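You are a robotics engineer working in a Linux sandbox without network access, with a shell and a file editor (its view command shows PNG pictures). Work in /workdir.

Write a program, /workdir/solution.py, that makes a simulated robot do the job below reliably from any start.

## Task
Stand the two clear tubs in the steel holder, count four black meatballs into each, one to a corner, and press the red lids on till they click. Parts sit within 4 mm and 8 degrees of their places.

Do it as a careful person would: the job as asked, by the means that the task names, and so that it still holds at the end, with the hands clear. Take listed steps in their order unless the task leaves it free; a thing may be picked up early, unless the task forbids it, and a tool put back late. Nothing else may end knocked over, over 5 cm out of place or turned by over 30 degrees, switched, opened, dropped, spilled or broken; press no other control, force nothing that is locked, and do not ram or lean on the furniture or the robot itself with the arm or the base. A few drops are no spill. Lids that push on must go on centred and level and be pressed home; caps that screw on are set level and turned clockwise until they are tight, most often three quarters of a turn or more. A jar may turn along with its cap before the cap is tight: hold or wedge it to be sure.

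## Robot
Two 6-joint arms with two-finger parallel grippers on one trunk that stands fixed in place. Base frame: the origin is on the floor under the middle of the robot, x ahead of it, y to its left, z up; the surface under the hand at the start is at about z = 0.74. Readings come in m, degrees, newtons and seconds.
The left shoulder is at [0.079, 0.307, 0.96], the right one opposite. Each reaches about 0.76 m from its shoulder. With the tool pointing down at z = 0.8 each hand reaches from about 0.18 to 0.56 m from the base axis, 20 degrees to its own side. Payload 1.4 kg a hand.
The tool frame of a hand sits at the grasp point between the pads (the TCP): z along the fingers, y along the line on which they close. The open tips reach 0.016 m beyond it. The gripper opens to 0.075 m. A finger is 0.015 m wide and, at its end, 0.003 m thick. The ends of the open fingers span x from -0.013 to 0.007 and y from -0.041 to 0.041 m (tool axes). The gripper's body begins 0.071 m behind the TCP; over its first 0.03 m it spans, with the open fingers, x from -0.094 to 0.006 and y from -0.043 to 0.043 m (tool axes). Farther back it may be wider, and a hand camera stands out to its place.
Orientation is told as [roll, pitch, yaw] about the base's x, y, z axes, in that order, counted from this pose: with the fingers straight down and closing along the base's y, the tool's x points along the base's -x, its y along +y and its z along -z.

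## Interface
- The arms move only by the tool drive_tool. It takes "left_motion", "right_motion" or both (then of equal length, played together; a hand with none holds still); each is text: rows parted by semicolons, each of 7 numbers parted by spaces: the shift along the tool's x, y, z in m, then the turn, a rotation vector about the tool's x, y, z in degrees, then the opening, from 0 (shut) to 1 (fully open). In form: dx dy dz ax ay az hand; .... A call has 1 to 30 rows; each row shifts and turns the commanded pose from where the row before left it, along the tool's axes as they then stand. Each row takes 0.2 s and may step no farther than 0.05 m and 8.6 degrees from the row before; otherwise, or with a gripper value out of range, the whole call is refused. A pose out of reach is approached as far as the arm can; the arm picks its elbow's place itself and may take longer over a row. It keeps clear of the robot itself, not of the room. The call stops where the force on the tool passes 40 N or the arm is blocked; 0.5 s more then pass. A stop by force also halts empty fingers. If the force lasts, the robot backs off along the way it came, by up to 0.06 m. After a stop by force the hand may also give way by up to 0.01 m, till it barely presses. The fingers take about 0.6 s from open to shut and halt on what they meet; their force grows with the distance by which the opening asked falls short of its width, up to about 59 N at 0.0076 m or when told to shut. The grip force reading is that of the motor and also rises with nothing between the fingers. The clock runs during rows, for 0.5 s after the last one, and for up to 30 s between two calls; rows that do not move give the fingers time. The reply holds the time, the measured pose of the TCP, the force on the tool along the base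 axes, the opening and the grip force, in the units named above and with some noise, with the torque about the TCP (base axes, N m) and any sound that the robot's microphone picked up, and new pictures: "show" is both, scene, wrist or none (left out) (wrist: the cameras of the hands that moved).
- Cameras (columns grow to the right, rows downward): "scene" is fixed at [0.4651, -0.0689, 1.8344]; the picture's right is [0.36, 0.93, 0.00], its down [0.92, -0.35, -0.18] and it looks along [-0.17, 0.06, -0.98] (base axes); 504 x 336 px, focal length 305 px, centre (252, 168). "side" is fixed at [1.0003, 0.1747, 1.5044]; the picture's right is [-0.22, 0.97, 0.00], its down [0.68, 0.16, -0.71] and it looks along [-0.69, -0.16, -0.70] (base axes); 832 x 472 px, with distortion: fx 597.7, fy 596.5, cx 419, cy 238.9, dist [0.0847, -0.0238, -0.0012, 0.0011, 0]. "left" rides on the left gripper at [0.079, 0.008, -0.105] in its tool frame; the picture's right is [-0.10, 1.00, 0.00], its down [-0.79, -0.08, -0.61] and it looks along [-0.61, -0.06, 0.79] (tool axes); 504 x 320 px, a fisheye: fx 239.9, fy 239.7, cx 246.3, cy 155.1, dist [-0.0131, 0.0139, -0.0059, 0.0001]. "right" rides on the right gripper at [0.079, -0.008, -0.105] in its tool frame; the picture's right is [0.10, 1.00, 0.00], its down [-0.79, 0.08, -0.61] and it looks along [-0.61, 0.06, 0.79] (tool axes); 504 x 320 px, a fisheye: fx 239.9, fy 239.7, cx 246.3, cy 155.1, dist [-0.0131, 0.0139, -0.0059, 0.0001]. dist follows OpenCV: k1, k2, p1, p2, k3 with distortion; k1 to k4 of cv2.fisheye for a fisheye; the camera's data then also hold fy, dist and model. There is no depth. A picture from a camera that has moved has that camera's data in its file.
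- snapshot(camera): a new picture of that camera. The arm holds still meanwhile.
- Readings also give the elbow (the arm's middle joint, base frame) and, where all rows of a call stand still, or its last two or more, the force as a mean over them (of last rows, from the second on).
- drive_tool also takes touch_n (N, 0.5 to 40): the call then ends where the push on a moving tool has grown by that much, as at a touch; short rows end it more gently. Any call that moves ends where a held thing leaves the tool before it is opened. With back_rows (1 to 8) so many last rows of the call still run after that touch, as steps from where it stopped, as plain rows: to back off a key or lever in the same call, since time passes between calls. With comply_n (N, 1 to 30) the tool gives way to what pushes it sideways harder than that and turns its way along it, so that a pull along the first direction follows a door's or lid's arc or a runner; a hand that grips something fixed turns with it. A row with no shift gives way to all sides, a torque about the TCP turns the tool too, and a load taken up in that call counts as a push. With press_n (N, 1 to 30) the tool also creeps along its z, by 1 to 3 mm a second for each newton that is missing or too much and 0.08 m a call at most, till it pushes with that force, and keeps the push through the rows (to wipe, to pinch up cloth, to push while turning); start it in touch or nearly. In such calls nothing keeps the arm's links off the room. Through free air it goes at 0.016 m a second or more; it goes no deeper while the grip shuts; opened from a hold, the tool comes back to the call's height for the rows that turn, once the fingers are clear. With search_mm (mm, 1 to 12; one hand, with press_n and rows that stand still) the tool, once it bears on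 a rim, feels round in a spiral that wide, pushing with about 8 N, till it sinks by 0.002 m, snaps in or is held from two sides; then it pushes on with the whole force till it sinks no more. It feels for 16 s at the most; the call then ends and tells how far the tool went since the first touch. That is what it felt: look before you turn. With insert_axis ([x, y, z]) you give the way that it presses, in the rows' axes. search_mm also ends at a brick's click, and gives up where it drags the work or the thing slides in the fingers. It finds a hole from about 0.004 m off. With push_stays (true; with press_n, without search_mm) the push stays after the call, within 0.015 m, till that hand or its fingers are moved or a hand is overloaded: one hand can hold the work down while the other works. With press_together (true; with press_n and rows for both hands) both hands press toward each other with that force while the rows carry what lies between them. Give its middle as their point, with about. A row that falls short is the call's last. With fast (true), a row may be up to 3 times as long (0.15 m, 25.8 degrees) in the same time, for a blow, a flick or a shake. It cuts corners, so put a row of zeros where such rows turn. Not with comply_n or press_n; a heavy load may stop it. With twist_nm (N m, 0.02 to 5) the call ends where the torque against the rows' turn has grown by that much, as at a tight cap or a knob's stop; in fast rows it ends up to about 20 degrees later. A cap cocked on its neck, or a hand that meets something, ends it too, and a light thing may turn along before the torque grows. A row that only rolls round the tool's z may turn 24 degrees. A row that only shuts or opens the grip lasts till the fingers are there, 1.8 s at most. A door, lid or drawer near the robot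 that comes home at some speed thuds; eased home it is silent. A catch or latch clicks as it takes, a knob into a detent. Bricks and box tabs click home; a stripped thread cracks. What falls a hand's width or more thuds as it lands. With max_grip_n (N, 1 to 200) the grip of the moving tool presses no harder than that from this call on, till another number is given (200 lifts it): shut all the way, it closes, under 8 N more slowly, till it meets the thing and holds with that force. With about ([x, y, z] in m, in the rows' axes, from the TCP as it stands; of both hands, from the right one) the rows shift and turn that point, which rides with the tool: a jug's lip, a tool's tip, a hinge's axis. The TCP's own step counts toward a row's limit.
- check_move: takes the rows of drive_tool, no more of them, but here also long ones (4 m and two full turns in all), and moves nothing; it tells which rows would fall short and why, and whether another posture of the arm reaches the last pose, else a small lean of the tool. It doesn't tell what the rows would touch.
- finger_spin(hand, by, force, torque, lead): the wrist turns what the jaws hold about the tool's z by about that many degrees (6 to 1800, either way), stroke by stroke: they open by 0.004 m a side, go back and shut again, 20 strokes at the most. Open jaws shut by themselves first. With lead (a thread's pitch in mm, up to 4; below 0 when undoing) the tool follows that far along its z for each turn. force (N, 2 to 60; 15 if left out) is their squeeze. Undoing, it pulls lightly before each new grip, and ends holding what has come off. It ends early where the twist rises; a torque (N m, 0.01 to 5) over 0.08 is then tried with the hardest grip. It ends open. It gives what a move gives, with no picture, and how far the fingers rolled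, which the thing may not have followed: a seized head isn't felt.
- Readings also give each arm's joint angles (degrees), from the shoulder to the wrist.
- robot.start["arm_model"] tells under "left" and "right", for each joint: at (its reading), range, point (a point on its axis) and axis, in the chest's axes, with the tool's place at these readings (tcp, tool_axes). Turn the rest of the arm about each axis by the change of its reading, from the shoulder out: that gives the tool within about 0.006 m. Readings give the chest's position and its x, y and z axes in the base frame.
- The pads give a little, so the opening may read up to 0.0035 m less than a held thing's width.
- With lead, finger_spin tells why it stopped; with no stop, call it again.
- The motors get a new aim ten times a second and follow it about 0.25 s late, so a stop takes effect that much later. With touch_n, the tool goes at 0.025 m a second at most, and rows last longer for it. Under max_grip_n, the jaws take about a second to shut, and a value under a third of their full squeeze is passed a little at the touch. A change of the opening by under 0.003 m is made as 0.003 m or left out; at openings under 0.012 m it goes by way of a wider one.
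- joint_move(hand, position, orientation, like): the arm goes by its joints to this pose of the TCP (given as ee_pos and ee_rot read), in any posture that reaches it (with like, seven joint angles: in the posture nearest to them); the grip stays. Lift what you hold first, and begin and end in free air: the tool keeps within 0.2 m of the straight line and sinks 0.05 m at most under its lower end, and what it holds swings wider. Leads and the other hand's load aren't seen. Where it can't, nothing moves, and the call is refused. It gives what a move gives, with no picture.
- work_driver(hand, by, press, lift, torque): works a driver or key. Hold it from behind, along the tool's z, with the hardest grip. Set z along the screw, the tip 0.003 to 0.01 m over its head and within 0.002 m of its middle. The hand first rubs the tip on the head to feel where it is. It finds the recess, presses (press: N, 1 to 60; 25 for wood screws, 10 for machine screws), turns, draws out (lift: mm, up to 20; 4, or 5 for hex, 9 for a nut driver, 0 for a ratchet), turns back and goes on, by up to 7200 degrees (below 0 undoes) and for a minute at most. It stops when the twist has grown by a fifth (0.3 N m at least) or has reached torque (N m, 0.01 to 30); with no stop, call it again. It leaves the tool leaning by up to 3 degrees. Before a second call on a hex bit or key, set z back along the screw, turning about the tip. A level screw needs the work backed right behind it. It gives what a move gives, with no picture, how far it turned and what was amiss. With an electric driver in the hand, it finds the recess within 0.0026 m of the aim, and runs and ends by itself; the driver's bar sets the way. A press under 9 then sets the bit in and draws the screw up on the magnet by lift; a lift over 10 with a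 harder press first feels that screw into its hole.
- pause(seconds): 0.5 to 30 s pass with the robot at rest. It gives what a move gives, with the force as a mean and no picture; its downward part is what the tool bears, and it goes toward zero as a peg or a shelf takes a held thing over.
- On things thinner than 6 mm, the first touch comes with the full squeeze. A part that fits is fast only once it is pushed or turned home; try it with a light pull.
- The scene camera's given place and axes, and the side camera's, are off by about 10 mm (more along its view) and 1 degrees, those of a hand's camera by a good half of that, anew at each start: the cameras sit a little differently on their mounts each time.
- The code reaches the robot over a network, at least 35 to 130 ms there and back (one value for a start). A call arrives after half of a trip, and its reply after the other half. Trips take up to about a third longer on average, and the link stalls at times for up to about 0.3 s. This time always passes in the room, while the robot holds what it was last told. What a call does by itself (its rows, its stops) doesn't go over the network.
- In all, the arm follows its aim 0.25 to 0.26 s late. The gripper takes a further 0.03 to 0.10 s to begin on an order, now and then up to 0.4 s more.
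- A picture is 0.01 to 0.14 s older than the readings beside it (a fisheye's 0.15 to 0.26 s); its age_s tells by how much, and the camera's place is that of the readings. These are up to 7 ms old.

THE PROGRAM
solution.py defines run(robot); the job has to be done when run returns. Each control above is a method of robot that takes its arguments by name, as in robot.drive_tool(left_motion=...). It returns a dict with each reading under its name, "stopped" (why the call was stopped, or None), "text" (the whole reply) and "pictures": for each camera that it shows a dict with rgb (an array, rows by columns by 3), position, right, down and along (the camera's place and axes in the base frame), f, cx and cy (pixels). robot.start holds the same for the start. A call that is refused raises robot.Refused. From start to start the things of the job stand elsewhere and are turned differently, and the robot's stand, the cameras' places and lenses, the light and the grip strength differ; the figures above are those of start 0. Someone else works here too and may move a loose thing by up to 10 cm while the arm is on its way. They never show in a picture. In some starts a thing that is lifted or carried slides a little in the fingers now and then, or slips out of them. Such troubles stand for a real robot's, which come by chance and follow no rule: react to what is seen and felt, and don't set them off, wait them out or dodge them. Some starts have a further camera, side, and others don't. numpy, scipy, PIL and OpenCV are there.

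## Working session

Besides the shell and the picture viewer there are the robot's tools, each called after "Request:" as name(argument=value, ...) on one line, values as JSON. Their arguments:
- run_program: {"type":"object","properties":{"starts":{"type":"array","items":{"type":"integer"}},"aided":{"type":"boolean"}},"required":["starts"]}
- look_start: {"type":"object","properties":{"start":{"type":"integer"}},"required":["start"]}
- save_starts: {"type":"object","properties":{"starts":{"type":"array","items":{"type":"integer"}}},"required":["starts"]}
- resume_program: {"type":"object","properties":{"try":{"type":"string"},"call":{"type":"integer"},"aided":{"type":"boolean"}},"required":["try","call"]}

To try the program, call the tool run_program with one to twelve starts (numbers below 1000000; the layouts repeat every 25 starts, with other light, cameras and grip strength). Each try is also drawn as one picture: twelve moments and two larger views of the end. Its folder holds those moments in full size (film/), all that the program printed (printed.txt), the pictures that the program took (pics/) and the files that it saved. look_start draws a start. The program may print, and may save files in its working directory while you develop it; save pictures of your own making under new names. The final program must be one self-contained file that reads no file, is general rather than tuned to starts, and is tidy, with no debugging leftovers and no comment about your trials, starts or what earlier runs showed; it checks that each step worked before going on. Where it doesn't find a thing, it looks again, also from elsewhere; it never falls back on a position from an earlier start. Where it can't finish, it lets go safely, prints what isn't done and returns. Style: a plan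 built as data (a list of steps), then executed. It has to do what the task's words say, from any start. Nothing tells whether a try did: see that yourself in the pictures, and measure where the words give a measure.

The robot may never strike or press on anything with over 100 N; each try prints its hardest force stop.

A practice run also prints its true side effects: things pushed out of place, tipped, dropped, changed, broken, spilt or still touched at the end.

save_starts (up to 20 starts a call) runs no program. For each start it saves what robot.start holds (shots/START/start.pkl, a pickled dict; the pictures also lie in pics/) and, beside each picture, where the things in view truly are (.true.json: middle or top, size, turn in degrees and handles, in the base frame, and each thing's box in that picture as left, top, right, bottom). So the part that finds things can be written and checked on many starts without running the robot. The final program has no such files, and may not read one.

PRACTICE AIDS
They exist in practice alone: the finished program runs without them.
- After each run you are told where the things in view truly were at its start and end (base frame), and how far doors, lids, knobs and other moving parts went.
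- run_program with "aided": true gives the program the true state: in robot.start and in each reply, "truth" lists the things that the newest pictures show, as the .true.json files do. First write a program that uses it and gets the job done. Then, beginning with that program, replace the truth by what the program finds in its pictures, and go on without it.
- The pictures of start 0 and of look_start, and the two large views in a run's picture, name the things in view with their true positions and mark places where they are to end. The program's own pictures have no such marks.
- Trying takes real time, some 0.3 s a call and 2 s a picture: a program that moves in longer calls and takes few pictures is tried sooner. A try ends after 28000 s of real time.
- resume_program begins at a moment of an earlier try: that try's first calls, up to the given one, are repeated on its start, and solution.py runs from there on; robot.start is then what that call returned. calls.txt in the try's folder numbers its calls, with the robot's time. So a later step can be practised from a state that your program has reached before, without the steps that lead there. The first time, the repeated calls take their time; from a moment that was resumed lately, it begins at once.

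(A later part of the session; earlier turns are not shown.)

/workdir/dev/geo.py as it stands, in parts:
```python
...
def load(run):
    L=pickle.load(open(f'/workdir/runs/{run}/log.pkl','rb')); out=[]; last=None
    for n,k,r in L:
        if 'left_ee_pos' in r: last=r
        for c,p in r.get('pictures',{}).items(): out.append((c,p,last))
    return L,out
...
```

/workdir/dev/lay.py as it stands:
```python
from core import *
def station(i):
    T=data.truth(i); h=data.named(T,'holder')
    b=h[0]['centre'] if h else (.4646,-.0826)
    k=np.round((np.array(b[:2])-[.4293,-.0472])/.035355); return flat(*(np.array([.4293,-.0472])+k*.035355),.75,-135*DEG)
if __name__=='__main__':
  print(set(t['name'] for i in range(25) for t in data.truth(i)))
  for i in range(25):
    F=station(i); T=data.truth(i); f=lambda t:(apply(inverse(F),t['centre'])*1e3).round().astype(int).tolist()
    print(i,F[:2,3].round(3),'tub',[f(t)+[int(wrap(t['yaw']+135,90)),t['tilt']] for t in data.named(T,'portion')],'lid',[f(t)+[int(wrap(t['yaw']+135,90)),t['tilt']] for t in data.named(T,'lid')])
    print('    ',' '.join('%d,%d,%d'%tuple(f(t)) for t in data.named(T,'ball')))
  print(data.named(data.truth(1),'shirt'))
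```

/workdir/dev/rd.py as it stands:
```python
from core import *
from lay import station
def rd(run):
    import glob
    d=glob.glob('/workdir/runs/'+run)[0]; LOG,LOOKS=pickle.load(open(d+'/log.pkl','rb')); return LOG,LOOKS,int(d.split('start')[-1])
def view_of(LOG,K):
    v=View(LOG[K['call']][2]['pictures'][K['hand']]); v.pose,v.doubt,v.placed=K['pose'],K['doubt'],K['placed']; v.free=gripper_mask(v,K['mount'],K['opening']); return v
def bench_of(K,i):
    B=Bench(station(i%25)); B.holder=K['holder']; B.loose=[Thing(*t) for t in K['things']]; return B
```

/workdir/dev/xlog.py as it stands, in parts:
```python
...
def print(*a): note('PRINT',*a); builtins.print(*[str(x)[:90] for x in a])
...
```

```bash
cd /workdir/dev; for r in 301 306 308 310 312 324; do echo $r; python drops.py 015_start$r; done; python creep.py '015*' 4; grep -h "hooked\|see_tub\|PRINT" ../runs/015*/notes.txt
```

```text
301
81 [15.6 14.1 44.8] -> [15.6 14.1 14.8] [15.6 14.1 14.8] [15.6 14.1 14.8] y [-1. -0.] lean 2 1 0
93 [16.3 16.3 39.8] -> [17.  14.1 14.8] [17.  14.1 14.8] [17.  14.1 14.8] y [1. 0.] lean 2 1 0
106 [14.8 16.3 40.8] -> [15.6 15.6 14.8] [15.6 15.6 14.8] [15.6 15.6 14.8] y [-1.  -0.2] lean 2 1 0
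119 [17.  14.1 44.8] -> [16.3 14.8 14.8] [16.3 14.8 14.8] [16.3 14.8 14.8] y [ 1. -0.] lean 2 1 0
145 [14.8 14.8 43.8] -> [14.8 12.  14.8] [14.8 12.  14.8] [14.8 12.  14.8] y [-0.6  0.8] lean 29 81 91
164 [14.1 14.1 43.8] -> [14.1 14.1 14.8] [14.1 14.1 14.8] [14.1 14.1 14.8] y [0.3 0.9] lean 42 100 100
195 [15.6 12.7 45.8] -> [14.8 12.  14.8] [14.8 12.  14.8] [14.8 12.  14.8] y [-1.   0.3] lean 38 0 0
306
62 [14.1 15.6 42.8] -> [14.1 15.6 14.8] [14.1 15.6 14.8] [14.1 15.6 14.8] y [ 0.8 -0.5] lean 5 1 0
80 [17.7 14.8 38.8] -> [16.3 13.4 14.8] [16.3 13.4 14.8] [16.3 13.4 14.8] y [-0.8  0.6] lean 5 3 0
94 [16.3 13.4 38.8] -> [15.6 14.1 14.8] [15.6 14.1 14.8] [15.6 14.1 14.8] y [0.8 0.6] lean 5 1 0
106 [14.1 15.6 38.8] -> [14.1 15.6 14.8] [14.1 15.6 14.8] [14.1 15.6 14.8] y [-0.8 -0.6] lean 5 1 0
119 [17.  15.6 40.8] -> [17.  15.6 14.8] [17.  15.6 14.8] [17.  15.6 14.8] y [ 0.6 -0.8] lean 5 0 0
132 [15.6 14.1 39.8] -> [15.6 14.1 14.8] [15.6 14.1 14.8] [15.6 14.1 14.8] y [-0.9 -0.4] lean 5 0 0
145 [17.7 16.3 44.8] -> [12.7 17.  14.8] [12.7 17.  14.8] [12.7 17.  14.8] y [ 0.9 -0.4] lean 11 2 45
157 [17.  14.1 42.8] -> [18.4 14.1 14.8] [18.4 14.1 14.8] [18.4 14.1 14.8] y [-0.2 -1. ] lean 25 65 58
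308
63 [14.1 17.  41.8] -> [14.1 17.  14.8] [14.1 17.  14.8] [14.1 17.  14.8] y [ 0.5 -0.9] lean 20 1 0
78 [17.7 13.4 40.8] -> [17.7 13.4 14.8] [17.7 13.4 14.8] [17.7 13.4 14.8] y [-0.9 -0.5] lean 0 1 2
93 [13.4 13.4 42.8] -> [13.4 13.4 14.8] [13.4 13.4 14.8] [13.4 13.4 14.8] y [ 0.7 -0.7] lean 10 1 0
107 [15.6 17.  39.8] -> [15.6 17.  14.8] [15.6 17.  14.8] [15.6 17.  14.8] y [-0.7  0.7] lean 1 0 0
122 [16.3 19.1 43.8] -> [17.  17.  14.8] [17.  17.  14.8] [17.  17.  14.8] y [0.9 0.5] lean 19 1 6
136 [15.6 17.  44.8] -> [15.6 17.  14.8] [15.6 17.  14.8] [15.6 17.  14.8] y [-1.   0.3] lean 27 1 0
155 [12.7 15.6 43.8] -> [12.7 15.6 14.8] [12.7 15.6 14.8] [12.7 15.6 14.8] y [0.3 1. ] lean 40 1 0
181 [15.6 21.2 39.8] -> [16.3 13.4 12.8] [16.3 13.4 12.8] [16.3 13.4 12.8] y [-1.  -0.1] lean 45 155 162
310
58 [12.7 15.6 43.8] -> [12.7 15.6 14.8] [12.7 15.6 14.8] [12.7 15.6 14.8] y [ 0.9 -0.5] lean 25 1 0
76 [17.  15.6 40.8] -> [17.7 16.3 14.8] [17.7 16.3 14.8] [17.7 16.3 14.8] y [-0.7 -0.7] lean 3 44 45
90 [12.  14.8 46.8] -> [12.  14.8 14.8] [12.  14.8 14.8] [12.  14.8 14.8] y [0.5 0.8] lean 17 0 0
104 [17.  15.6 43.8] -> [17.  15.6 14.8] [17.  15.6 14.8] [17.  15.6 14.8] y [-0.7  0.7] lean 11 1 0
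116 [16.3 16.3 40.8] -> [16.3 16.3 14.8] [16.3 16.3 14.8] [16.3 16.3 14.8] y [-1.  -0.3] lean 3 1 0
127 [16.3 14.8 42.8] -> [16.3 14.8 14.8] [16.3 14.8 14.8] [16.3 14.8 14.8] y [-0.3  1. ] lean 38 1 0
195 [20.5 13.4 41.8] -> [14.8 16.3 13.8] [14.8 16.3 13.8] [14.8 16.3 13.8] y [ 1.  -0.3] lean 53 20 68
239 [ 8.5 18.4 37.8] -> [12.  17.7 14.8] [12.  17.7 14.8] [12.  17.7 14.8] y [-0.3 -1. ] lean 43 54 49
312
59 [14.8 16.3 43.8] -> [14.1 15.6 14.8] [14.1 15.6 14.8] [14.1 15.6 14.8] y [ 0.9 -0.3] lean 1 1 0
72 [15.6 14.1 39.8] -> [16.3 14.8 14.8] [16.3 14.8 14.8] [16.3 14.8 14.8] y [-1.   0.3] lean 1 2 0
84 [14.8 13.4 38.8] -> [17.  12.7 14.8] [17.  12.7 14.8] [17.  12.7 14.8] y [1. 0.] lean 1 0 0
98 [15.6 15.6 40.8] -> [16.3 16.3 14.8] [16.3 16.3 14.8] [16.3 16.3 14.8] y [-1.  -0.3] lean 1 1 0
109 [14.1 14.1 43.8] -> [14.1 14.1 14.8] [14.1 14.1 14.8] [14.1 14.1 14.8] y [ 1.  -0.3] lean 19 1 0
121 [14.8 16.3 44.8] -> [15.6 15.6 14.8] [15.6 15.6 14.8] [15.6 15.6 14.8] y [-1.   0.3] lean 19 1 0
151 [17.  17.  39.8] -> [17.  17.  12.8] [17.  17.  12.8] [17.  17.  12.8] y [-0.2 -1. ] lean 33 165 162
324
59 [15.6 15.6 42.8] -> [15.6 15.6 14.8] [15.6 15.6 14.8] [15.6 15.6 14.8] y [-1. -0.] lean 2 1 0
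72 [16.3 14.8 41.8] -> [17.  14.1 14.8] [17.  14.1 14.8] [17.  14.1 14.8] y [ 1. -0.] lean 1 1 0
85 [16.3 16.3 39.8] -> [16.3 16.3 14.8] [16.3 16.3 14.8] [16.3 16.3 14.8] y [-1.  0.] lean 1 1 0
96 [16.3 14.8 40.8] -> [17.  15.6 14.8] [17.  15.6 14.8] [17.  15.6 14.8] y [ 1.  -0.3] lean 1 1 0
109 [16.3 13.4 40.8] -> [16.3 13.4 12.8] [16.3 13.4 12.8] [16.3 13.4 12.8] y [-1. -0.] lean 9 163 162
122 [13.4 16.3 42.8] -> [13.4 16.3 14.8] [13.4 16.3 14.8] [13.4 16.3 14.8] y [1. 0.] lean 1 1 0
134 [12.  14.8 42.8] -> [16.3 17.7 14.8] [16.3 17.7 14.8] [16.3 17.7 14.8] y [-0.2  1. ] lean 29 162 153
145 [14.1 15.6 41.8] -> [14.1 15.6 14.8] [14.1 15.6 14.8] [14.1 15.6 14.8] y [ 1. -0.] lean 9 1 0
open 73 [0.2 0.3 0.5 0.6 1.5] joint rms [0.6 0.7 1.4 0.8 0.5 0.4] along last [-0.1  0.2  0.2  0.1 -0.1 -0.1]
   306 97 [-0.9 -0.6 -1. ] [0.  0.  0.2 0.  0.  0. ] prev [-4.5 -0.5 -4.2  3.6  0.4 -2.5] dt4.8 w34 rows7
   308 164 [ 0.   1.1 -0.9] [-0.1  0.   0.2  0.1  0.   0. ] prev [ 29.9  11.1 -14.3   8.8  69.5 124.6] dt2.8 w75 rows22
   310 136 [ 0.5 -0.4  0.7] [ 0.   0.2 -0.4  0.2  0.   0. ] prev [ -4.2   9.9  -9.8  10.6   2.2 157.9] dt3.6 w75 rows29
   306 109 [-0.8 -0.2 -0.4] [ 0.  -0.1  0.2  0.   0.   0. ] prev [  0.4   6.1 -15.6   9.1   0.3   0.4] dt3.8 w35 rows7
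release 71 [0.2 0.3 0.4 0.6 5. ] joint rms [0.6 0.4 0.5 0.8 1.3 0.3] along last [-0.1  0.  -0.  -0.  -0.2 -0.1]
   306 193 [-4.1  2.9  0.3] [ 0.3  0.  -0.1  0.5 -1.   0.1] prev [-0.2 -0.5 -0.1  1.   0.1 -0.2] dt1.2 w21 rows2
   310 258 [0.9 0.1 0.5] [ 0.   0.   0.  -0.2  0.1  0. ] prev [ 0.  -0.1 -0.2 -0.5  0.4  0. ] dt1.2 w21 rows2
   310 273 [-0.7 -0.7  0.2] [ 0.  -0.1  0.   0.2  0.1  0.1] prev [ 0.1 -0.1 -0.2 -0.2  0.3  0. ] dt1.2 w21 rows2
   324 161 [ 0.3 -0.9  0.2] [-0.1  0.   0.   0.1  0.1  0. ] prev [-0.1 -0.3 -0.1  0.2  0.2  0. ] dt2.1 w21 rows2
close 73 [0.2 0.3 0.4 0.6 1.4] joint rms [0.6 0.5 0.8 0.7 0.4 0.3] along last [-0.  -0.1 -0.1  0.  -0.1 -0. ]
   306 35 [0.7 1.1 0.6] [ 0.   0.  -0.2  0.   0.   0. ] prev [ 0.4  2.2  1.2 -2.7  0.   0.4] dt1.6 w75 rows9
   324 104 [0.7 0.1 1. ] [-0.1 -0.1 -0.1  0.   0.   0. ] prev [-0.1  2.5  1.  -2.9 -0.2 -0.5] dt2.0 w43 rows9
   310 147 [ 0.  -0.1 -1.1] [ 0.   0.3 -0.3  0.2  0.   0. ] prev [ 0.  -0.5  0.5  1.1  0.9  0. ] dt2.2 w43 rows6
   308 131 [-0.5  0.5 -0.6] [0.  0.  0.1 0.  0.  0. ] prev [0.  0.  0.1 0.  0.  0. ] dt2.7 w43 rows6
[26] hooked [ 1 -1] [ 1.4 -0.7  0.2]
[31] see_tub True [59.1 48.1]
[47] hooked [-1  1] [-2.2 -1.9  1.3]
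[53] PRINT stand tub 2 in the holder: the tub caught on the holder
[66] hooked [-1  1] [-0.7  1.4  1. ]
[71] see_tub True [47.5 60. ]
[211] hooked [ 1 -1] [-4.9  4.5 -4.4]
[228] hooked [1 1] [-0.6 -4.5 -3.5]
[26] hooked [1 1] [ 2.   0.7 -0.1]
[31] see_tub True [57.3 57.1]
[46] hooked [-1 -1] [-0.8 -2.1  1.3]
[51] see_tub True [60.4 63.7]
[170] hooked [ 1 -1] [-3.   0.4 -5.3]
[189] hooked [ 1 -1] [ 0.9  2.2 -3.1]
[29] hooked [1 1] [1.1 0.2 0.5]
[34] see_tub True [55.2 75.6]
[47] hooked [1 1] [1.  0.6 0.8]
[52] see_tub True [62.7 65.4]
[195] hooked [1 1] [-4.  -4.8 -5.2]
[213] hooked [ 1 -1] [-1.9  1.8 -3.5]
[24] hooked [1 1] [-0.1  2.3  0.5]
[29] see_tub True [59.9 74.4]
[42] hooked [-1  1] [-1.5  0.6  2.4]
[47] see_tub True [56.3 67.8]
[205] PRINT put ball 4 into tub 2: the fingers came down on the ball
[213] PRINT put ball 4 into tub 2: the fingers came down on the ball
[255] hooked [1 1] [-4.1 -2.8 -4. ]
[270] hooked [ 1 -1] [-0.2  0.5 -2.6]
[24] hooked [-1  1] [-2.3 -0.5 -0. ]
[29] see_tub True [56.9 73. ]
[41] hooked [1 1] [1.9 1.  0.7]
[46] see_tub True [57.8 69.1]
[165] hooked [ 1 -1] [-1.5  0.5 -3.8]
[180] hooked [ 1 -1] [-0.8 -0.6 -3. ]
[25] hooked [ 1 -1] [ 2.4 -2.2  0.2]
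[30] see_tub True [63.3 55.1]
[42] hooked [-1 -1] [-1.1 -1.2  0.4]
[47] see_tub True [61.  57.1]
[158] hooked [ 1 -1] [-2.5  3.6 -3.8]
[172] hooked [ 1 -1] [ 1.4  2.9 -3.6]
```

View /workdir/runs/015_start310/film.png

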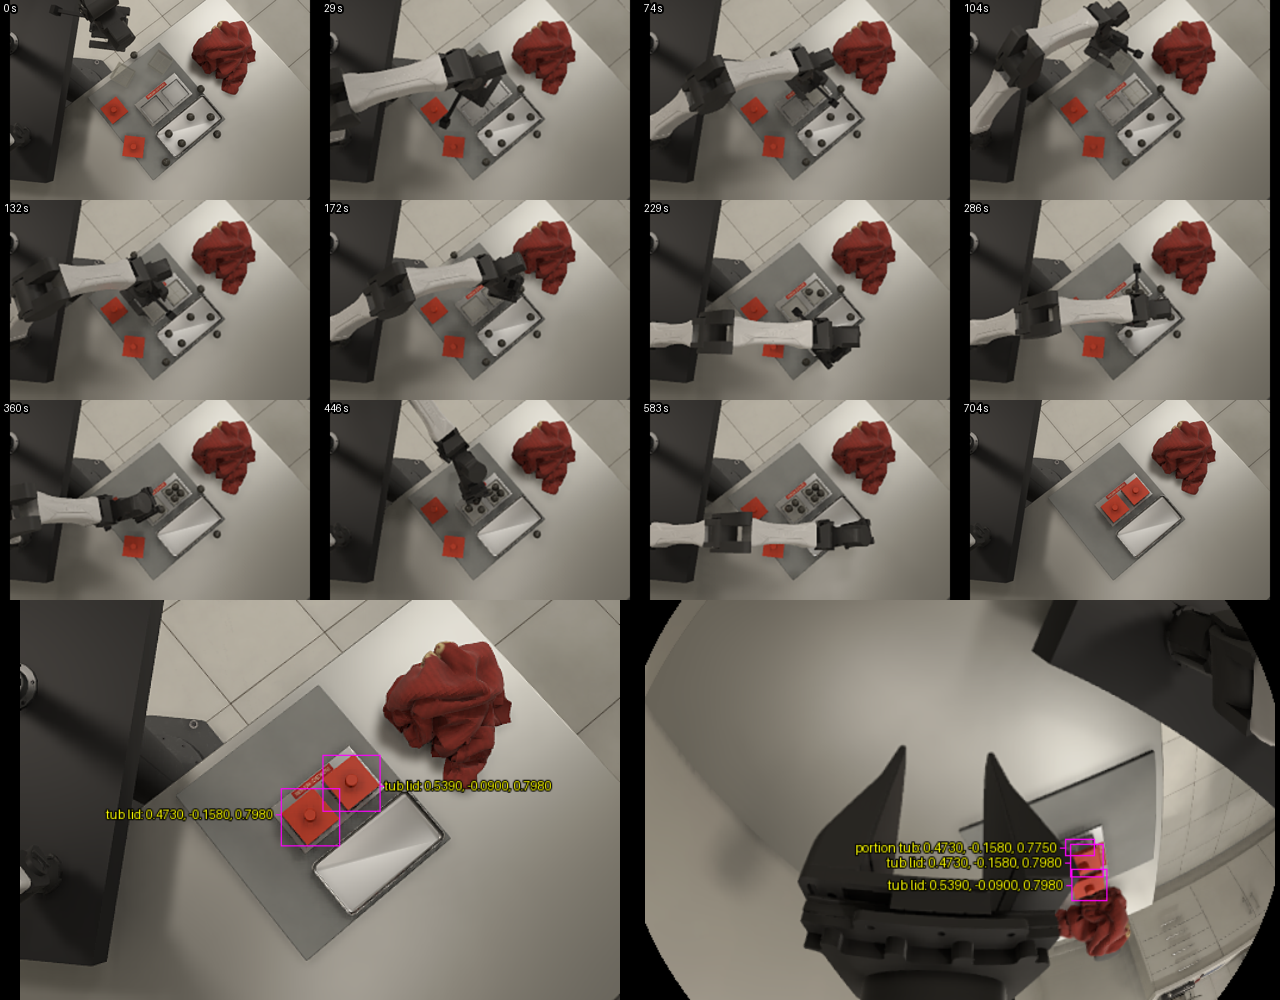

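View /workdir/start0/pics/000_side.png

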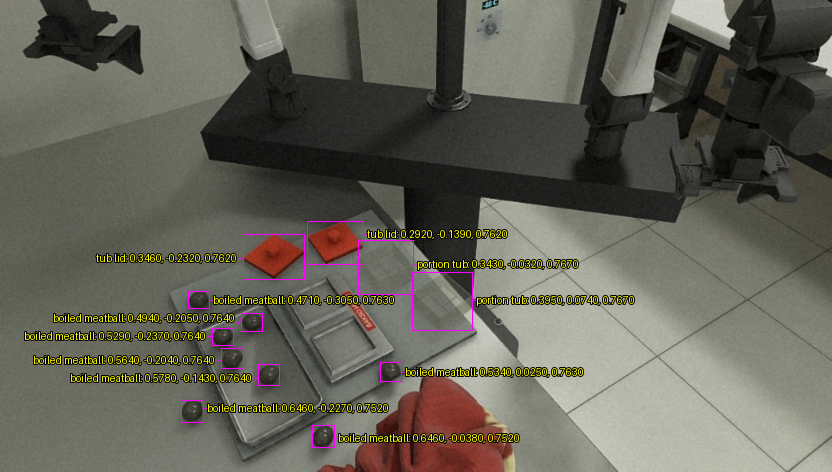

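```bash
cd /workdir; ls start0 start0/pics; python - <<'E'
import json,glob
for f in sorted(glob.glob('shots/0/pics/*side*true*'))[:1]:
    d=json.load(open(f)); print(f); print(json.dumps(d)[:2500])
E
```

```text
start0:
pics

start0/pics:
000_left.json
000_left.png
000_right.json
000_right.png
000_scene.json
000_scene.png
000_side.json
000_side.png
shots/0/pics/000_side.true.json
{"time_s": 0.0, "things": [{"name": "portion tub", "centre": [0.395, 0.074, 0.767], "size": [0.067, 0.067, 0.034], "yaw": 51.0, "tilt": 0, "foot_top_z": [0.75, 0.784], "box": [412, 272, 472, 330]}, {"name": "boiled meatball", "centre": [0.646, -0.038, 0.752], "size": [0.028, 0.028, 0.026], "yaw": 147.0, "tilt": 88, "foot_top_z": [0.732, 0.773], "box": [312, 425, 334, 447]}, {"name": "boiled meatball", "centre": [0.471, -0.305, 0.763], "size": [0.028, 0.028, 0.026], "yaw": -178.0, "tilt": 0, "foot_top_z": [0.75, 0.776], "box": [188, 291, 209, 308]}, {"name": "boiled meatball", "centre": [0.646, -0.227, 0.752], "size": [0.028, 0.028, 0.026], "yaw": 27.0, "tilt": 131, "foot_top_z": [0.728, 0.776], "box": [181, 400, 203, 422]}, {"name": "boiled meatball", "centre": [0.494, -0.205, 0.764], "size": [0.028, 0.028, 0.026], "yaw": -42.0, "tilt": 0, "foot_top_z": [0.751, 0.777], "box": [241, 313, 262, 331]}, {"name": "portion tub", "centre": [0.343, -0.032, 0.767], "size": [0.067, 0.067, 0.034], "yaw": -135.0, "tilt": 0, "foot_top_z": [0.75, 0.784], "box": [358, 240, 413, 294]}, {"name": "boiled meatball", "centre": [0.578, -0.143, 0.764], "size": [0.028, 0.028, 0.026], "yaw": 3.0, "tilt": 0, "foot_top_z": [0.751, 0.777], "box": [258, 364, 279, 385]}, {"name": "boiled meatball", "centre": [0.534, 0.025, 0.763], "size": [0.028, 0.028, 0.026], "yaw": -45.0, "tilt": 0, "foot_top_z": [0.75, 0.776], "box":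 [380, 362, 401, 381]}, {"name": "boiled meatball", "centre": [0.564, -0.204, 0.764], "size": [0.028, 0.028, 0.026], "yaw": -167.0, "tilt": 0, "foot_top_z": [0.751, 0.777], "box": [221, 348, 243, 368]}, {"name": "boiled meatball", "centre": [0.529, -0.237, 0.764], "size": [0.028, 0.028, 0.026], "yaw": -33.0, "tilt": 0, "foot_top_z": [0.751, 0.777], "box": [212, 328, 233, 345]}, {"name": "tub lid", "centre": [0.292, -0.139, 0.762], "size": [0.072, 0.072, 0.025], "yaw": -135.0, "tilt": 0, "foot_top_z": [0.75, 0.775], "box": [307, 221, 363, 264]}, {"name": "tub lid", "centre": [0.346, -0.232, 0.762], "size": [0.072, 0.072, 0.025], "yaw": -113.0, "tilt": 0, "foot_top_z": [0.75, 0.775], "box": [243, 234, 304, 279]}]}
```

```bash
cd /workdir/dev; cat rd.py core.py | head -60; grep -h "inspect" ../runs/015*/notes.txt | cut -c1-230 | head -70
```

```text
from core import *
from lay import station
def rd(run):
    import glob
    d=glob.glob('/workdir/runs/'+run)[0]; LOG,LOOKS=pickle.load(open(d+'/log.pkl','rb')); return LOG,LOOKS,int(d.split('start')[-1])
def view_of(LOG,K):
    v=View(LOG[K['call']][2]['pictures'][K['hand']]); v.pose,v.doubt,v.placed=K['pose'],K['doubt'],K['placed']; v.free=gripper_mask(v,K['mount'],K['opening']); return v
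def bench_of(K,i):
    B=Bench(station(i%25)); B.holder=K['holder']; B.loose=[Thing(*t) for t in K['things']]; return B
import glob as _g, pickle, sys
for _f in sorted(_g.glob('/workdir/src/[0-9]*.py')): exec(compile(open(_f).read(),_f,'exec'))
import geo, data
from geo import save, load
np.set_printoptions(precision=2,suppress=True,linewidth=200)
U=np.array([1e3,1e3,1e3,57.3,57.3,57.3])
def tool_of(r,h): return geo.tool(r,h)
def overlay(view,edges,seen,s=2,im=None,col=(0,255,0),gamma=1):
    if im is None: im=cv2.resize((255*(view.rgb/255)**gamma).astype(np.uint8),None,fx=s,fy=s,interpolation=cv2.INTER_CUBIC)
    for e in edges:
        uv=view.pixels(apply(seen,np.linspace(e.a,e.b,max(3,int(np.linalg.norm(np.subtract(e.a,e.b))/.006)))))
        for u in np.clip(uv,-50,2000): cv2.circle(im,(int(((u[0]+.5)*s-.5)*16),int(((u[1]+.5)*s-.5)*16)),12,col,-1,cv2.LINE_AA,4)
    return im
def bundle(items,make,par,psig,iters=5,tries=20):
    """items: dict(view,seen,doubt,boxes,mask,...); make(par,item,eye)->edges"""
    par0=par.copy()
    for it in range(iters):
        H=np.diag(1/psig**2); g=(par0-par)/psig**2; sup=[]; rs=[]; G={}
        for I in items:
            v=I['view']; m=I.get('mask',v.free); bx=I['boxes'](par) if 'boxes' in I else ()
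            f=fit_edges(v,lambda eye:make(par,I,eye),I['seen'],I['doubt'],bx,m,tries); I['fit']=f
            if f.count<6 or f.support<I.get('min',.3): continue
            sup.append(f.support)
            eye=inverse(f.pose)[:3,3]; E=make(par,I,eye); pc,ow=cut_up(v,E,f.pose,bx,m)
            J,wh,st=edge_peaks(v,E,pc,ow,f.pose,np.eye(6)*1e-12,m)
            bl=1.5 if it<iters-2 else .8
            mt=12*st*np.exp(-.5*(wh/bl)**2); sh=mt/(1+mt.sum(1,keepdims=True)); w=sh.sum(1)/.5*np.array([E[o].weight for o in ow]); r=(sh*wh).sum(1)/(sh.sum(1)+1e-9); rs.append(r[w>.8])
            fr=np.array([np.linalg.norm(p[3]-E[o].a)/np.linalg.norm(np.subtract(E[o].b,E[o].a)) for p,o in zip(pc,ow)])
            K=np.zeros((len(ow),len(par)))
            for k in range(len(par)):
                q=par.copy();q[k]+=1e-5; E2=make(q,I,eye)
                if len(E2)!=len(E): continue
                d=np.array([E2[o].a+t*np.subtract(E2[o].b,E2[o].a) for o,t in zip(ow,fr)])-pc[:,3]
                K[:,k]=(J[:,:3]*d).sum(1)/1e-5
            r=r+J@six_of(inverse(I['seen'])@f.pose)
            Z=G.setdefault(I.get('group',id(I)),[np.linalg.inv(I['doubt']),0,0])
            Z[0]=Z[0]+J.T@(J*w[:,None]); Z[1]=Z[1]+J.T@(K*w[:,None]); Z[2]=Z[2]+J.T@(w*r)
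            H+=K.T@(K*w[:,None]); g+=K.T@(w*r)
        for A,B,a in G.values(): H-=B.T@np.linalg.solve(A,B); g-=B.T@np.linalg.solve(A,a)
        par=par+np.linalg.solve(H,g)
        print(it,len(sup),'support %.2f'%np.mean(sup),'rms %.2f'%np.concatenate(rs).std())
    return par,np.sqrt(np.diag(np.linalg.inv(H)))
def cached():
    out=pickle.load(open('/workdir/dev/views.pkl','rb'))
    for I in out:
        v=I['view']=View(I['pic']); v.pose=I['pose']; v.doubt=spread(.0007,.0007,.2,.2); v.free=gripper_mask(v,I['mount'],I['opening'])
    return out
def crop(view,at,half=.06,size=400,im=None,s=1,stretch=False):
    c=view.project(np.array(at)); r=int(half*view.focal[0]/np.linalg.norm(view.eye-at)*1.15)
    im=view.rgb if im is None else im; k=size/(2*r*s)
    M=np.array([[k,0,size/2-k*((c[0]+.5)*s-.5)],[0,k,size/2-k*((c[1]+.5)*s-.5)]]); o=cv2.warpAffine(im.astype(np.float32),M,(size,size),flags=cv2.INTER_CUBIC)
[31] inspect err [-0.1 -0.9 -0.6] yaw 0.0 tilt 0.0/0 {} []
[71] inspect err [-0.7  1.  -0.6] yaw 0.0 tilt 0.0/0 {} []
[83] inspect err [-0.1 -0.9 -0.6] yaw 0.0 tilt 0.0/0 {0: [0.3, -0.3]} [[-15, 15, 15]]
[95] inspect err [ 0.6 -0.2 -0.6] yaw 0.0 tilt 0.0/0 {0: [-0.1, 0.0], 1: [-0.2, 2.8]} [[16, -14, 15], [-15, 15, 15]]
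[108] inspect err [ 0.6 -0.2 -0.6] yaw 0.0 tilt 0.0/0 {0: [-0.3, -0.2], 1: [-0.4, 2.7], 2: [-0.7, 0.3]} [[16, -14, 15], [-15, 15, 15], [-16, -15, 15]]
[121] inspect err [ 0.6 -0.2 -0.6] yaw 0.0 tilt 0.0/0 {0: [-0.2, -0.1], 1: [-0.2, 2.4], 2: [-0.3, 0.4], 3: [-0.3, -0.5]} [[16, -14, 15], [16, 15, 15], [-15, 15, 15], [-16, -15, 15]]
[132] inspect err [-0.7  1.  -0.6] yaw 0.0 tilt 0.0/0 {0: [1.9, 0.9]} [[-15, 16, 15]]
[147] inspect err [-0.7  1.  -0.6] yaw 0.0 tilt 0.0/0 {0: [1.1, 1.1], 1: [-0.3, 3.0]} [[-15, 16, 15], [16, -13, 15]]
[166] inspect err [-0.7  1.  -0.6] yaw 0.0 tilt 0.0/0 {0: [0.8, 1.3], 1: [-0.8, 3.1], 2: [2.3, 0.2]} [[-13, -15, 15], [-15, 16, 15], [16, -13, 15]]
[197] inspect err [-0.7  1.  -0.6] yaw 0.0 tilt 0.0/0 {0: [1.5, 1.2], 1: [0.5, 2.0], 2: [2.7, 0.2], 3: [1.0, -2.1]} [[16, 11, 15], [-13, -15, 15], [-15, 16, 15], [15, -14, 15]]
[31] inspect err [ 0.4  0.3 -0.6] yaw 0.0 tilt 0.0/0 {} []
[51] inspect err [-0.2 -0.2 -0.6] yaw 0.0 tilt 0.0/0 {} []
[64] inspect err [ 0.4  0.3 -0.6] yaw 0.0 tilt 0.0/0 {0: [1.8, -0.3]} [[-15, 15, 15]]
[82] inspect err [-0.3  1.  -0.6] yaw 0.0 tilt 0.0/0 {0: [1.5, -0.7], 1: [0.1, 0.9]} [[17, -14, 15], [-15, 15, 15]]
[96] inspect err [-0.3  1.  -0.6] yaw 0.0 tilt 0.0/0 {0: [2.1, -0.5], 1: [0.2, 1.1], 2: [0.7, 1.3]} [[17, -14, 15], [-15, 15, 15], [-15, -15, 15]]
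[108] inspect err [-0.3  1.  -0.6] yaw 0.0 tilt 0.0/0 {0: [1.2, -0.5], 1: [0.3, 1.1], 2: [0.7, 1.4], 3: [-1.6, -0.9]} [[14, 15, 15], [17, -14, 15], [-15, 16, 15], [-15, -15, 15]]
[121] inspect err [-0.2 -0.2 -0.6] yaw 0.0 tilt 0.0/0 {0: [-0.5, -0.0]} [[-17, 16, 15]]
[134] inspect err [-0.2 -0.2 -0.6] yaw 0.0 tilt 0.0/0 {0: [0.1, -0.4], 1: [0.5, 2.5]} [[-17, 16, 15], [16, -14, 15]]
[147] inspect err [-0.2 -0.2 -0.6] yaw 0.0 tilt 0.0/0 {0: [-0.2, -0.5], 1: [0.4, 2.2], 2: [3.2, -1.1]} [[-12, -17, 15], [-17, 16, 15], [16, -14, 15]]
[159] inspect err [-0.2 -0.2 -0.6] yaw 0.0 tilt 0.0/0 {0: [-0.7, -0.4], 1: [-0.8, 0.9], 2: [3.1, -0.6], 3: [3.3, -1.5]} [[19, 14, 15], [-12, -17, 15], [-17, 16, 15], [16, -15, 15]]
[34] inspect err [-0.1  1.3 -0.6] yaw 0.0 tilt 0.0/0 {} []
[52] inspect err [ 0.4  0.6 -0.6] yaw 0.0 tilt 0.0/0 {} []
[65] inspect err [-0.1  1.3 -0.6] yaw 0.0 tilt 0.0/0 {0: [0.8, 0.5]} [[-14, 16, 15]]
[80] inspect err [-0.1  1.3 -0.6] yaw 0.0 tilt 0.0/0 {0: [0.0, 0.1], 1: [0.5, 1.5]} [[18, -15, 15], [-14, 16, 15]]
[95] inspect err [-0.1  1.3 -0.6] yaw 0.0 tilt 0.0/0 {0: [0.5, -0.2], 1: [0.5, 1.2], 2: [1.1, 1.0]} [[-13, -15, 15], [18, -15, 15], [-14, 16, 15]]
[109] inspect err [-0.1  1.3 -0.6] yaw 0.0 tilt 0.0/0 {0: [-0.1, -0.2], 1: [0.1, 1.4], 2: [1.1, 0.9], 3: [-1.5, -1.3]} [[-14, -14, 15], [18, -15, 15], [16, 16, 15], [-14, 16, 15]]
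[124] inspect err [ 0.4  0.6 -0.6] yaw 0.0 tilt 0.0/0 {0: [-1.2, 0.9]} [[-17, 16, 15]]
[138] inspect err [ 0.4  0.6 -0.6] yaw 0.0 tilt 0.0/0 {0: [-1.5, 0.7], 1: [-0.8, -1.5]} [[-17, 16, 15], [15, -18, 15]]
[157] inspect err [ 0.4  0.6 -0.6] yaw 0.0 tilt 0.0/0 {0: [-1.8, 1.5], 1: [-0.5, -0.5], 2: [2.7, 0.1]} [[-17, 16, 15], [-13, -16, 15], [15, -18, 15]]
[183] inspect err [ 0.4  0.6 -0.6] yaw 0.0 tilt 0.0/0 {0: [-0.8, -1.7], 1: [-0.5, -1.5], 2: [3.6, -1.1], 3: [0.3, -4.4]} [[16, 13, 13], [-17, 16, 15], [-14, -17, 15], [15, -18, 15]]
[29] inspect err [-0.1  1.3 -0.6] yaw 0.0 tilt 0.0/0 {} []
[47] inspect err [-0.7  0.6 -0.6] yaw 0.0 tilt 0.0/0 {} []
[60] inspect err [-0.1  1.3 -0.6] yaw 0.0 tilt 0.0/0 {0: [2.5, -1.4]} [[-13, 14, 15]]
[78] inspect err [ 0.6  0.6 -0.6] yaw 0.0 tilt 0.0/0 {0: [1.8, -1.8], 1: [0.2, -0.3]} [[17, -17, 15], [-13, 14, 15]]
[92] inspect err [ 0.6  0.6 -0.6] yaw 0.0 tilt 0.0/0 {0: [2.8, -1.8], 1: [0.3, 0.6], 2: [1.8, 0.3]} [[16, -16, 15], [-13, 14, 15], [-13, -15, 15]]
[106] inspect err [ 0.6  0.6 -0.6] yaw 0.0 tilt 0.0/0 {0: [1.9, -1.6], 1: [0.7, 0.4], 2: [2.4, 0.5], 3: [-0.5, -1.6]} [[16, -16, 15], [-13, 14, 15], [-13, -15, 15], [16, 15, 15]]
[118] inspect err [-0.7  0.6 -0.6] yaw 0.0 tilt 0.0/0 {0: [0.8, 0.4]} [[-16, 16, 15]]
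[129] inspect err [-0.7  0.6 -0.6] yaw 0.0 tilt 0.0/0 {0: [0.6, 0.8], 1: [2.0, 1.1]} [[-16, 16, 15], [17, -15, 15]]
[197] inspect err [-0.7  0.6 -0.6] yaw 0.0 tilt 0.0/0 {0: [0.3, 0.9], 1: [1.5, 1.4], 2: [1.0, -0.9]} [[-14, -17, 14], [-16, 16, 15], [17, -15, 15]]
[241] inspect err [-0.7  0.6 -0.6] yaw 0.0 tilt 0.0/0 {0: [-0.3, 0.8], 1: [2.6, 1.0], 2: [1.9, -0.7], 3: [-2.8, 0.5]} [[-13, -16, 14], [-16, 16, 15], [13, 17, 15], [17, -15, 15]]
[29] inspect err [-0.8  0.3 -0.6] yaw 0.0 tilt 0.0/0 {} []
[46] inspect err [ 0.2  0.3 -0.6] yaw 0.0 tilt 0.0/0 {} []
[61] inspect err [-0.8  0.3 -0.6] yaw 0.0 tilt 0.0/0 {0: [1.6, -0.8]} [[-13, 15, 15]]
[74] inspect err [-0.8  0.3 -0.6] yaw 0.0 tilt 0.0/0 {0: [1.3, -0.9], 1: [-0.7, 0.6]} [[17, -15, 15], [-13, 15, 15]]
[86] inspect err [-0.8  0.3 -0.6] yaw 0.0 tilt 0.0/0 {0: [0.4, -0.2], 1: [-1.6, 0.4], 2: [-1.2, 3.2]} [[16, -15, 15], [-16, -13, 15], [-15, 15, 15]]
[100] inspect err [-0.8  0.3 -0.6] yaw 0.0 tilt 0.0/0 {0: [1.4, -0.4], 1: [-1.1, 0.5], 2: [-1.0, 3.0], 3: [0.8, 0.1]} [[16, -15, 15], [17, 16, 15], [-16, -13, 15], [-15, 15, 15]]
[111] inspect err [ 0.2  0.3 -0.6] yaw 0.0 tilt 0.0/0 {0: [2.0, -2.2]} [[-14, 14, 15]]
[123] inspect err [ 0.2  0.3 -0.6] yaw 0.0 tilt 0.0/0 {0: [1.5, -2.1], 1: [0.1, -0.3]} [[-14, 14, 15], [15, -16, 15]]
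[136] inspect err [ 0.2  0.3 -0.6] yaw 0.0 tilt 0.0/0 {0: [0.7, -1.5], 1: [0.3, -0.1], 2: [-0.6, -2.6]} [[-17, -19, 15], [-14, 14, 15], [15, -16, 15]]
[153] inspect err [ 0.2  0.3 -0.6] yaw 0.0 tilt 0.0/0 {0: [0.3, -1.3], 1: [0.3, -0.0], 2: [-0.4, -2.7], 3: [2.4, 1.1]} [[-18, -19, 15], [17, 17, 13], [-14, 14, 15], [15, -16, 15]]
[30] inspect err [-0.3 -0.2 -0.6] yaw 0.0 tilt 0.0/0 {} []
[47] inspect err [-0.2 -0.2 -0.6] yaw 0.0 tilt 0.0/0 {} []
[61] inspect err [-0.3 -0.2 -0.6] yaw 0.0 tilt 0.0/0 {0: [-0.3, 0.0]} [[-15, 16, 15]]
[74] inspect err [-0.3 -0.2 -0.6] yaw 0.0 tilt 0.0/0 {0: [-0.3, 0.2], 1: [0.7, 1.7]} [[17, -14, 15], [-15, 16, 15]]
[87] inspect err [-0.3 -0.2 -0.6] yaw 0.0 tilt 0.0/0 {0: [-0.0, 0.1], 1: [0.5, 2.0], 2: [-0.5, 0.1]} [[17, -14, 15], [-16, -16, 15], [-15, 16, 15]]
[98] inspect err [-0.3 -0.2 -0.6] yaw 0.0 tilt 0.0/0 {0: [-0.3, 0.2], 1: [0.3, 2.1], 2: [-0.5, 0.3], 3: [-0.3, 0.5]} [[17, -14, 15], [17, 16, 15], [-16, -16, 15], [-15, 16, 15]]
[111] inspect err [-0.2 -0.2 -0.6] yaw 0.0 tilt 0.0/0 {0: [0.4, -1.5]} [[-16, 14, 13]]
[124] inspect err [-0.2 -0.2 -0.6] yaw 0.0 tilt 0.0/0 {0: [0.5, -1.4], 1: [-1.9, 0.1]} [[-16, 14, 13], [14, -16, 15]]
[136] inspect err [-0.2 -0.2 -0.6] yaw 0.0 tilt 0.0/0 {0: [1.0, -0.2], 1: [-0.2, -0.2], 2: [-0.2, -1.6]} [[-16, -17, 15], [-16, 15, 13], [15, -16, 15]]
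[147] inspect err [-0.2 -0.2 -0.6] yaw 0.0 tilt 0.0/0 {0: [0.4, -0.5], 1: [-0.3, 0.1], 2: [0.4, -0.6], 3: [-0.2, 0.9]} [[-16, -17, 15], [-16, 15, 13], [15, -16, 15], [14, 16, 15]]
```

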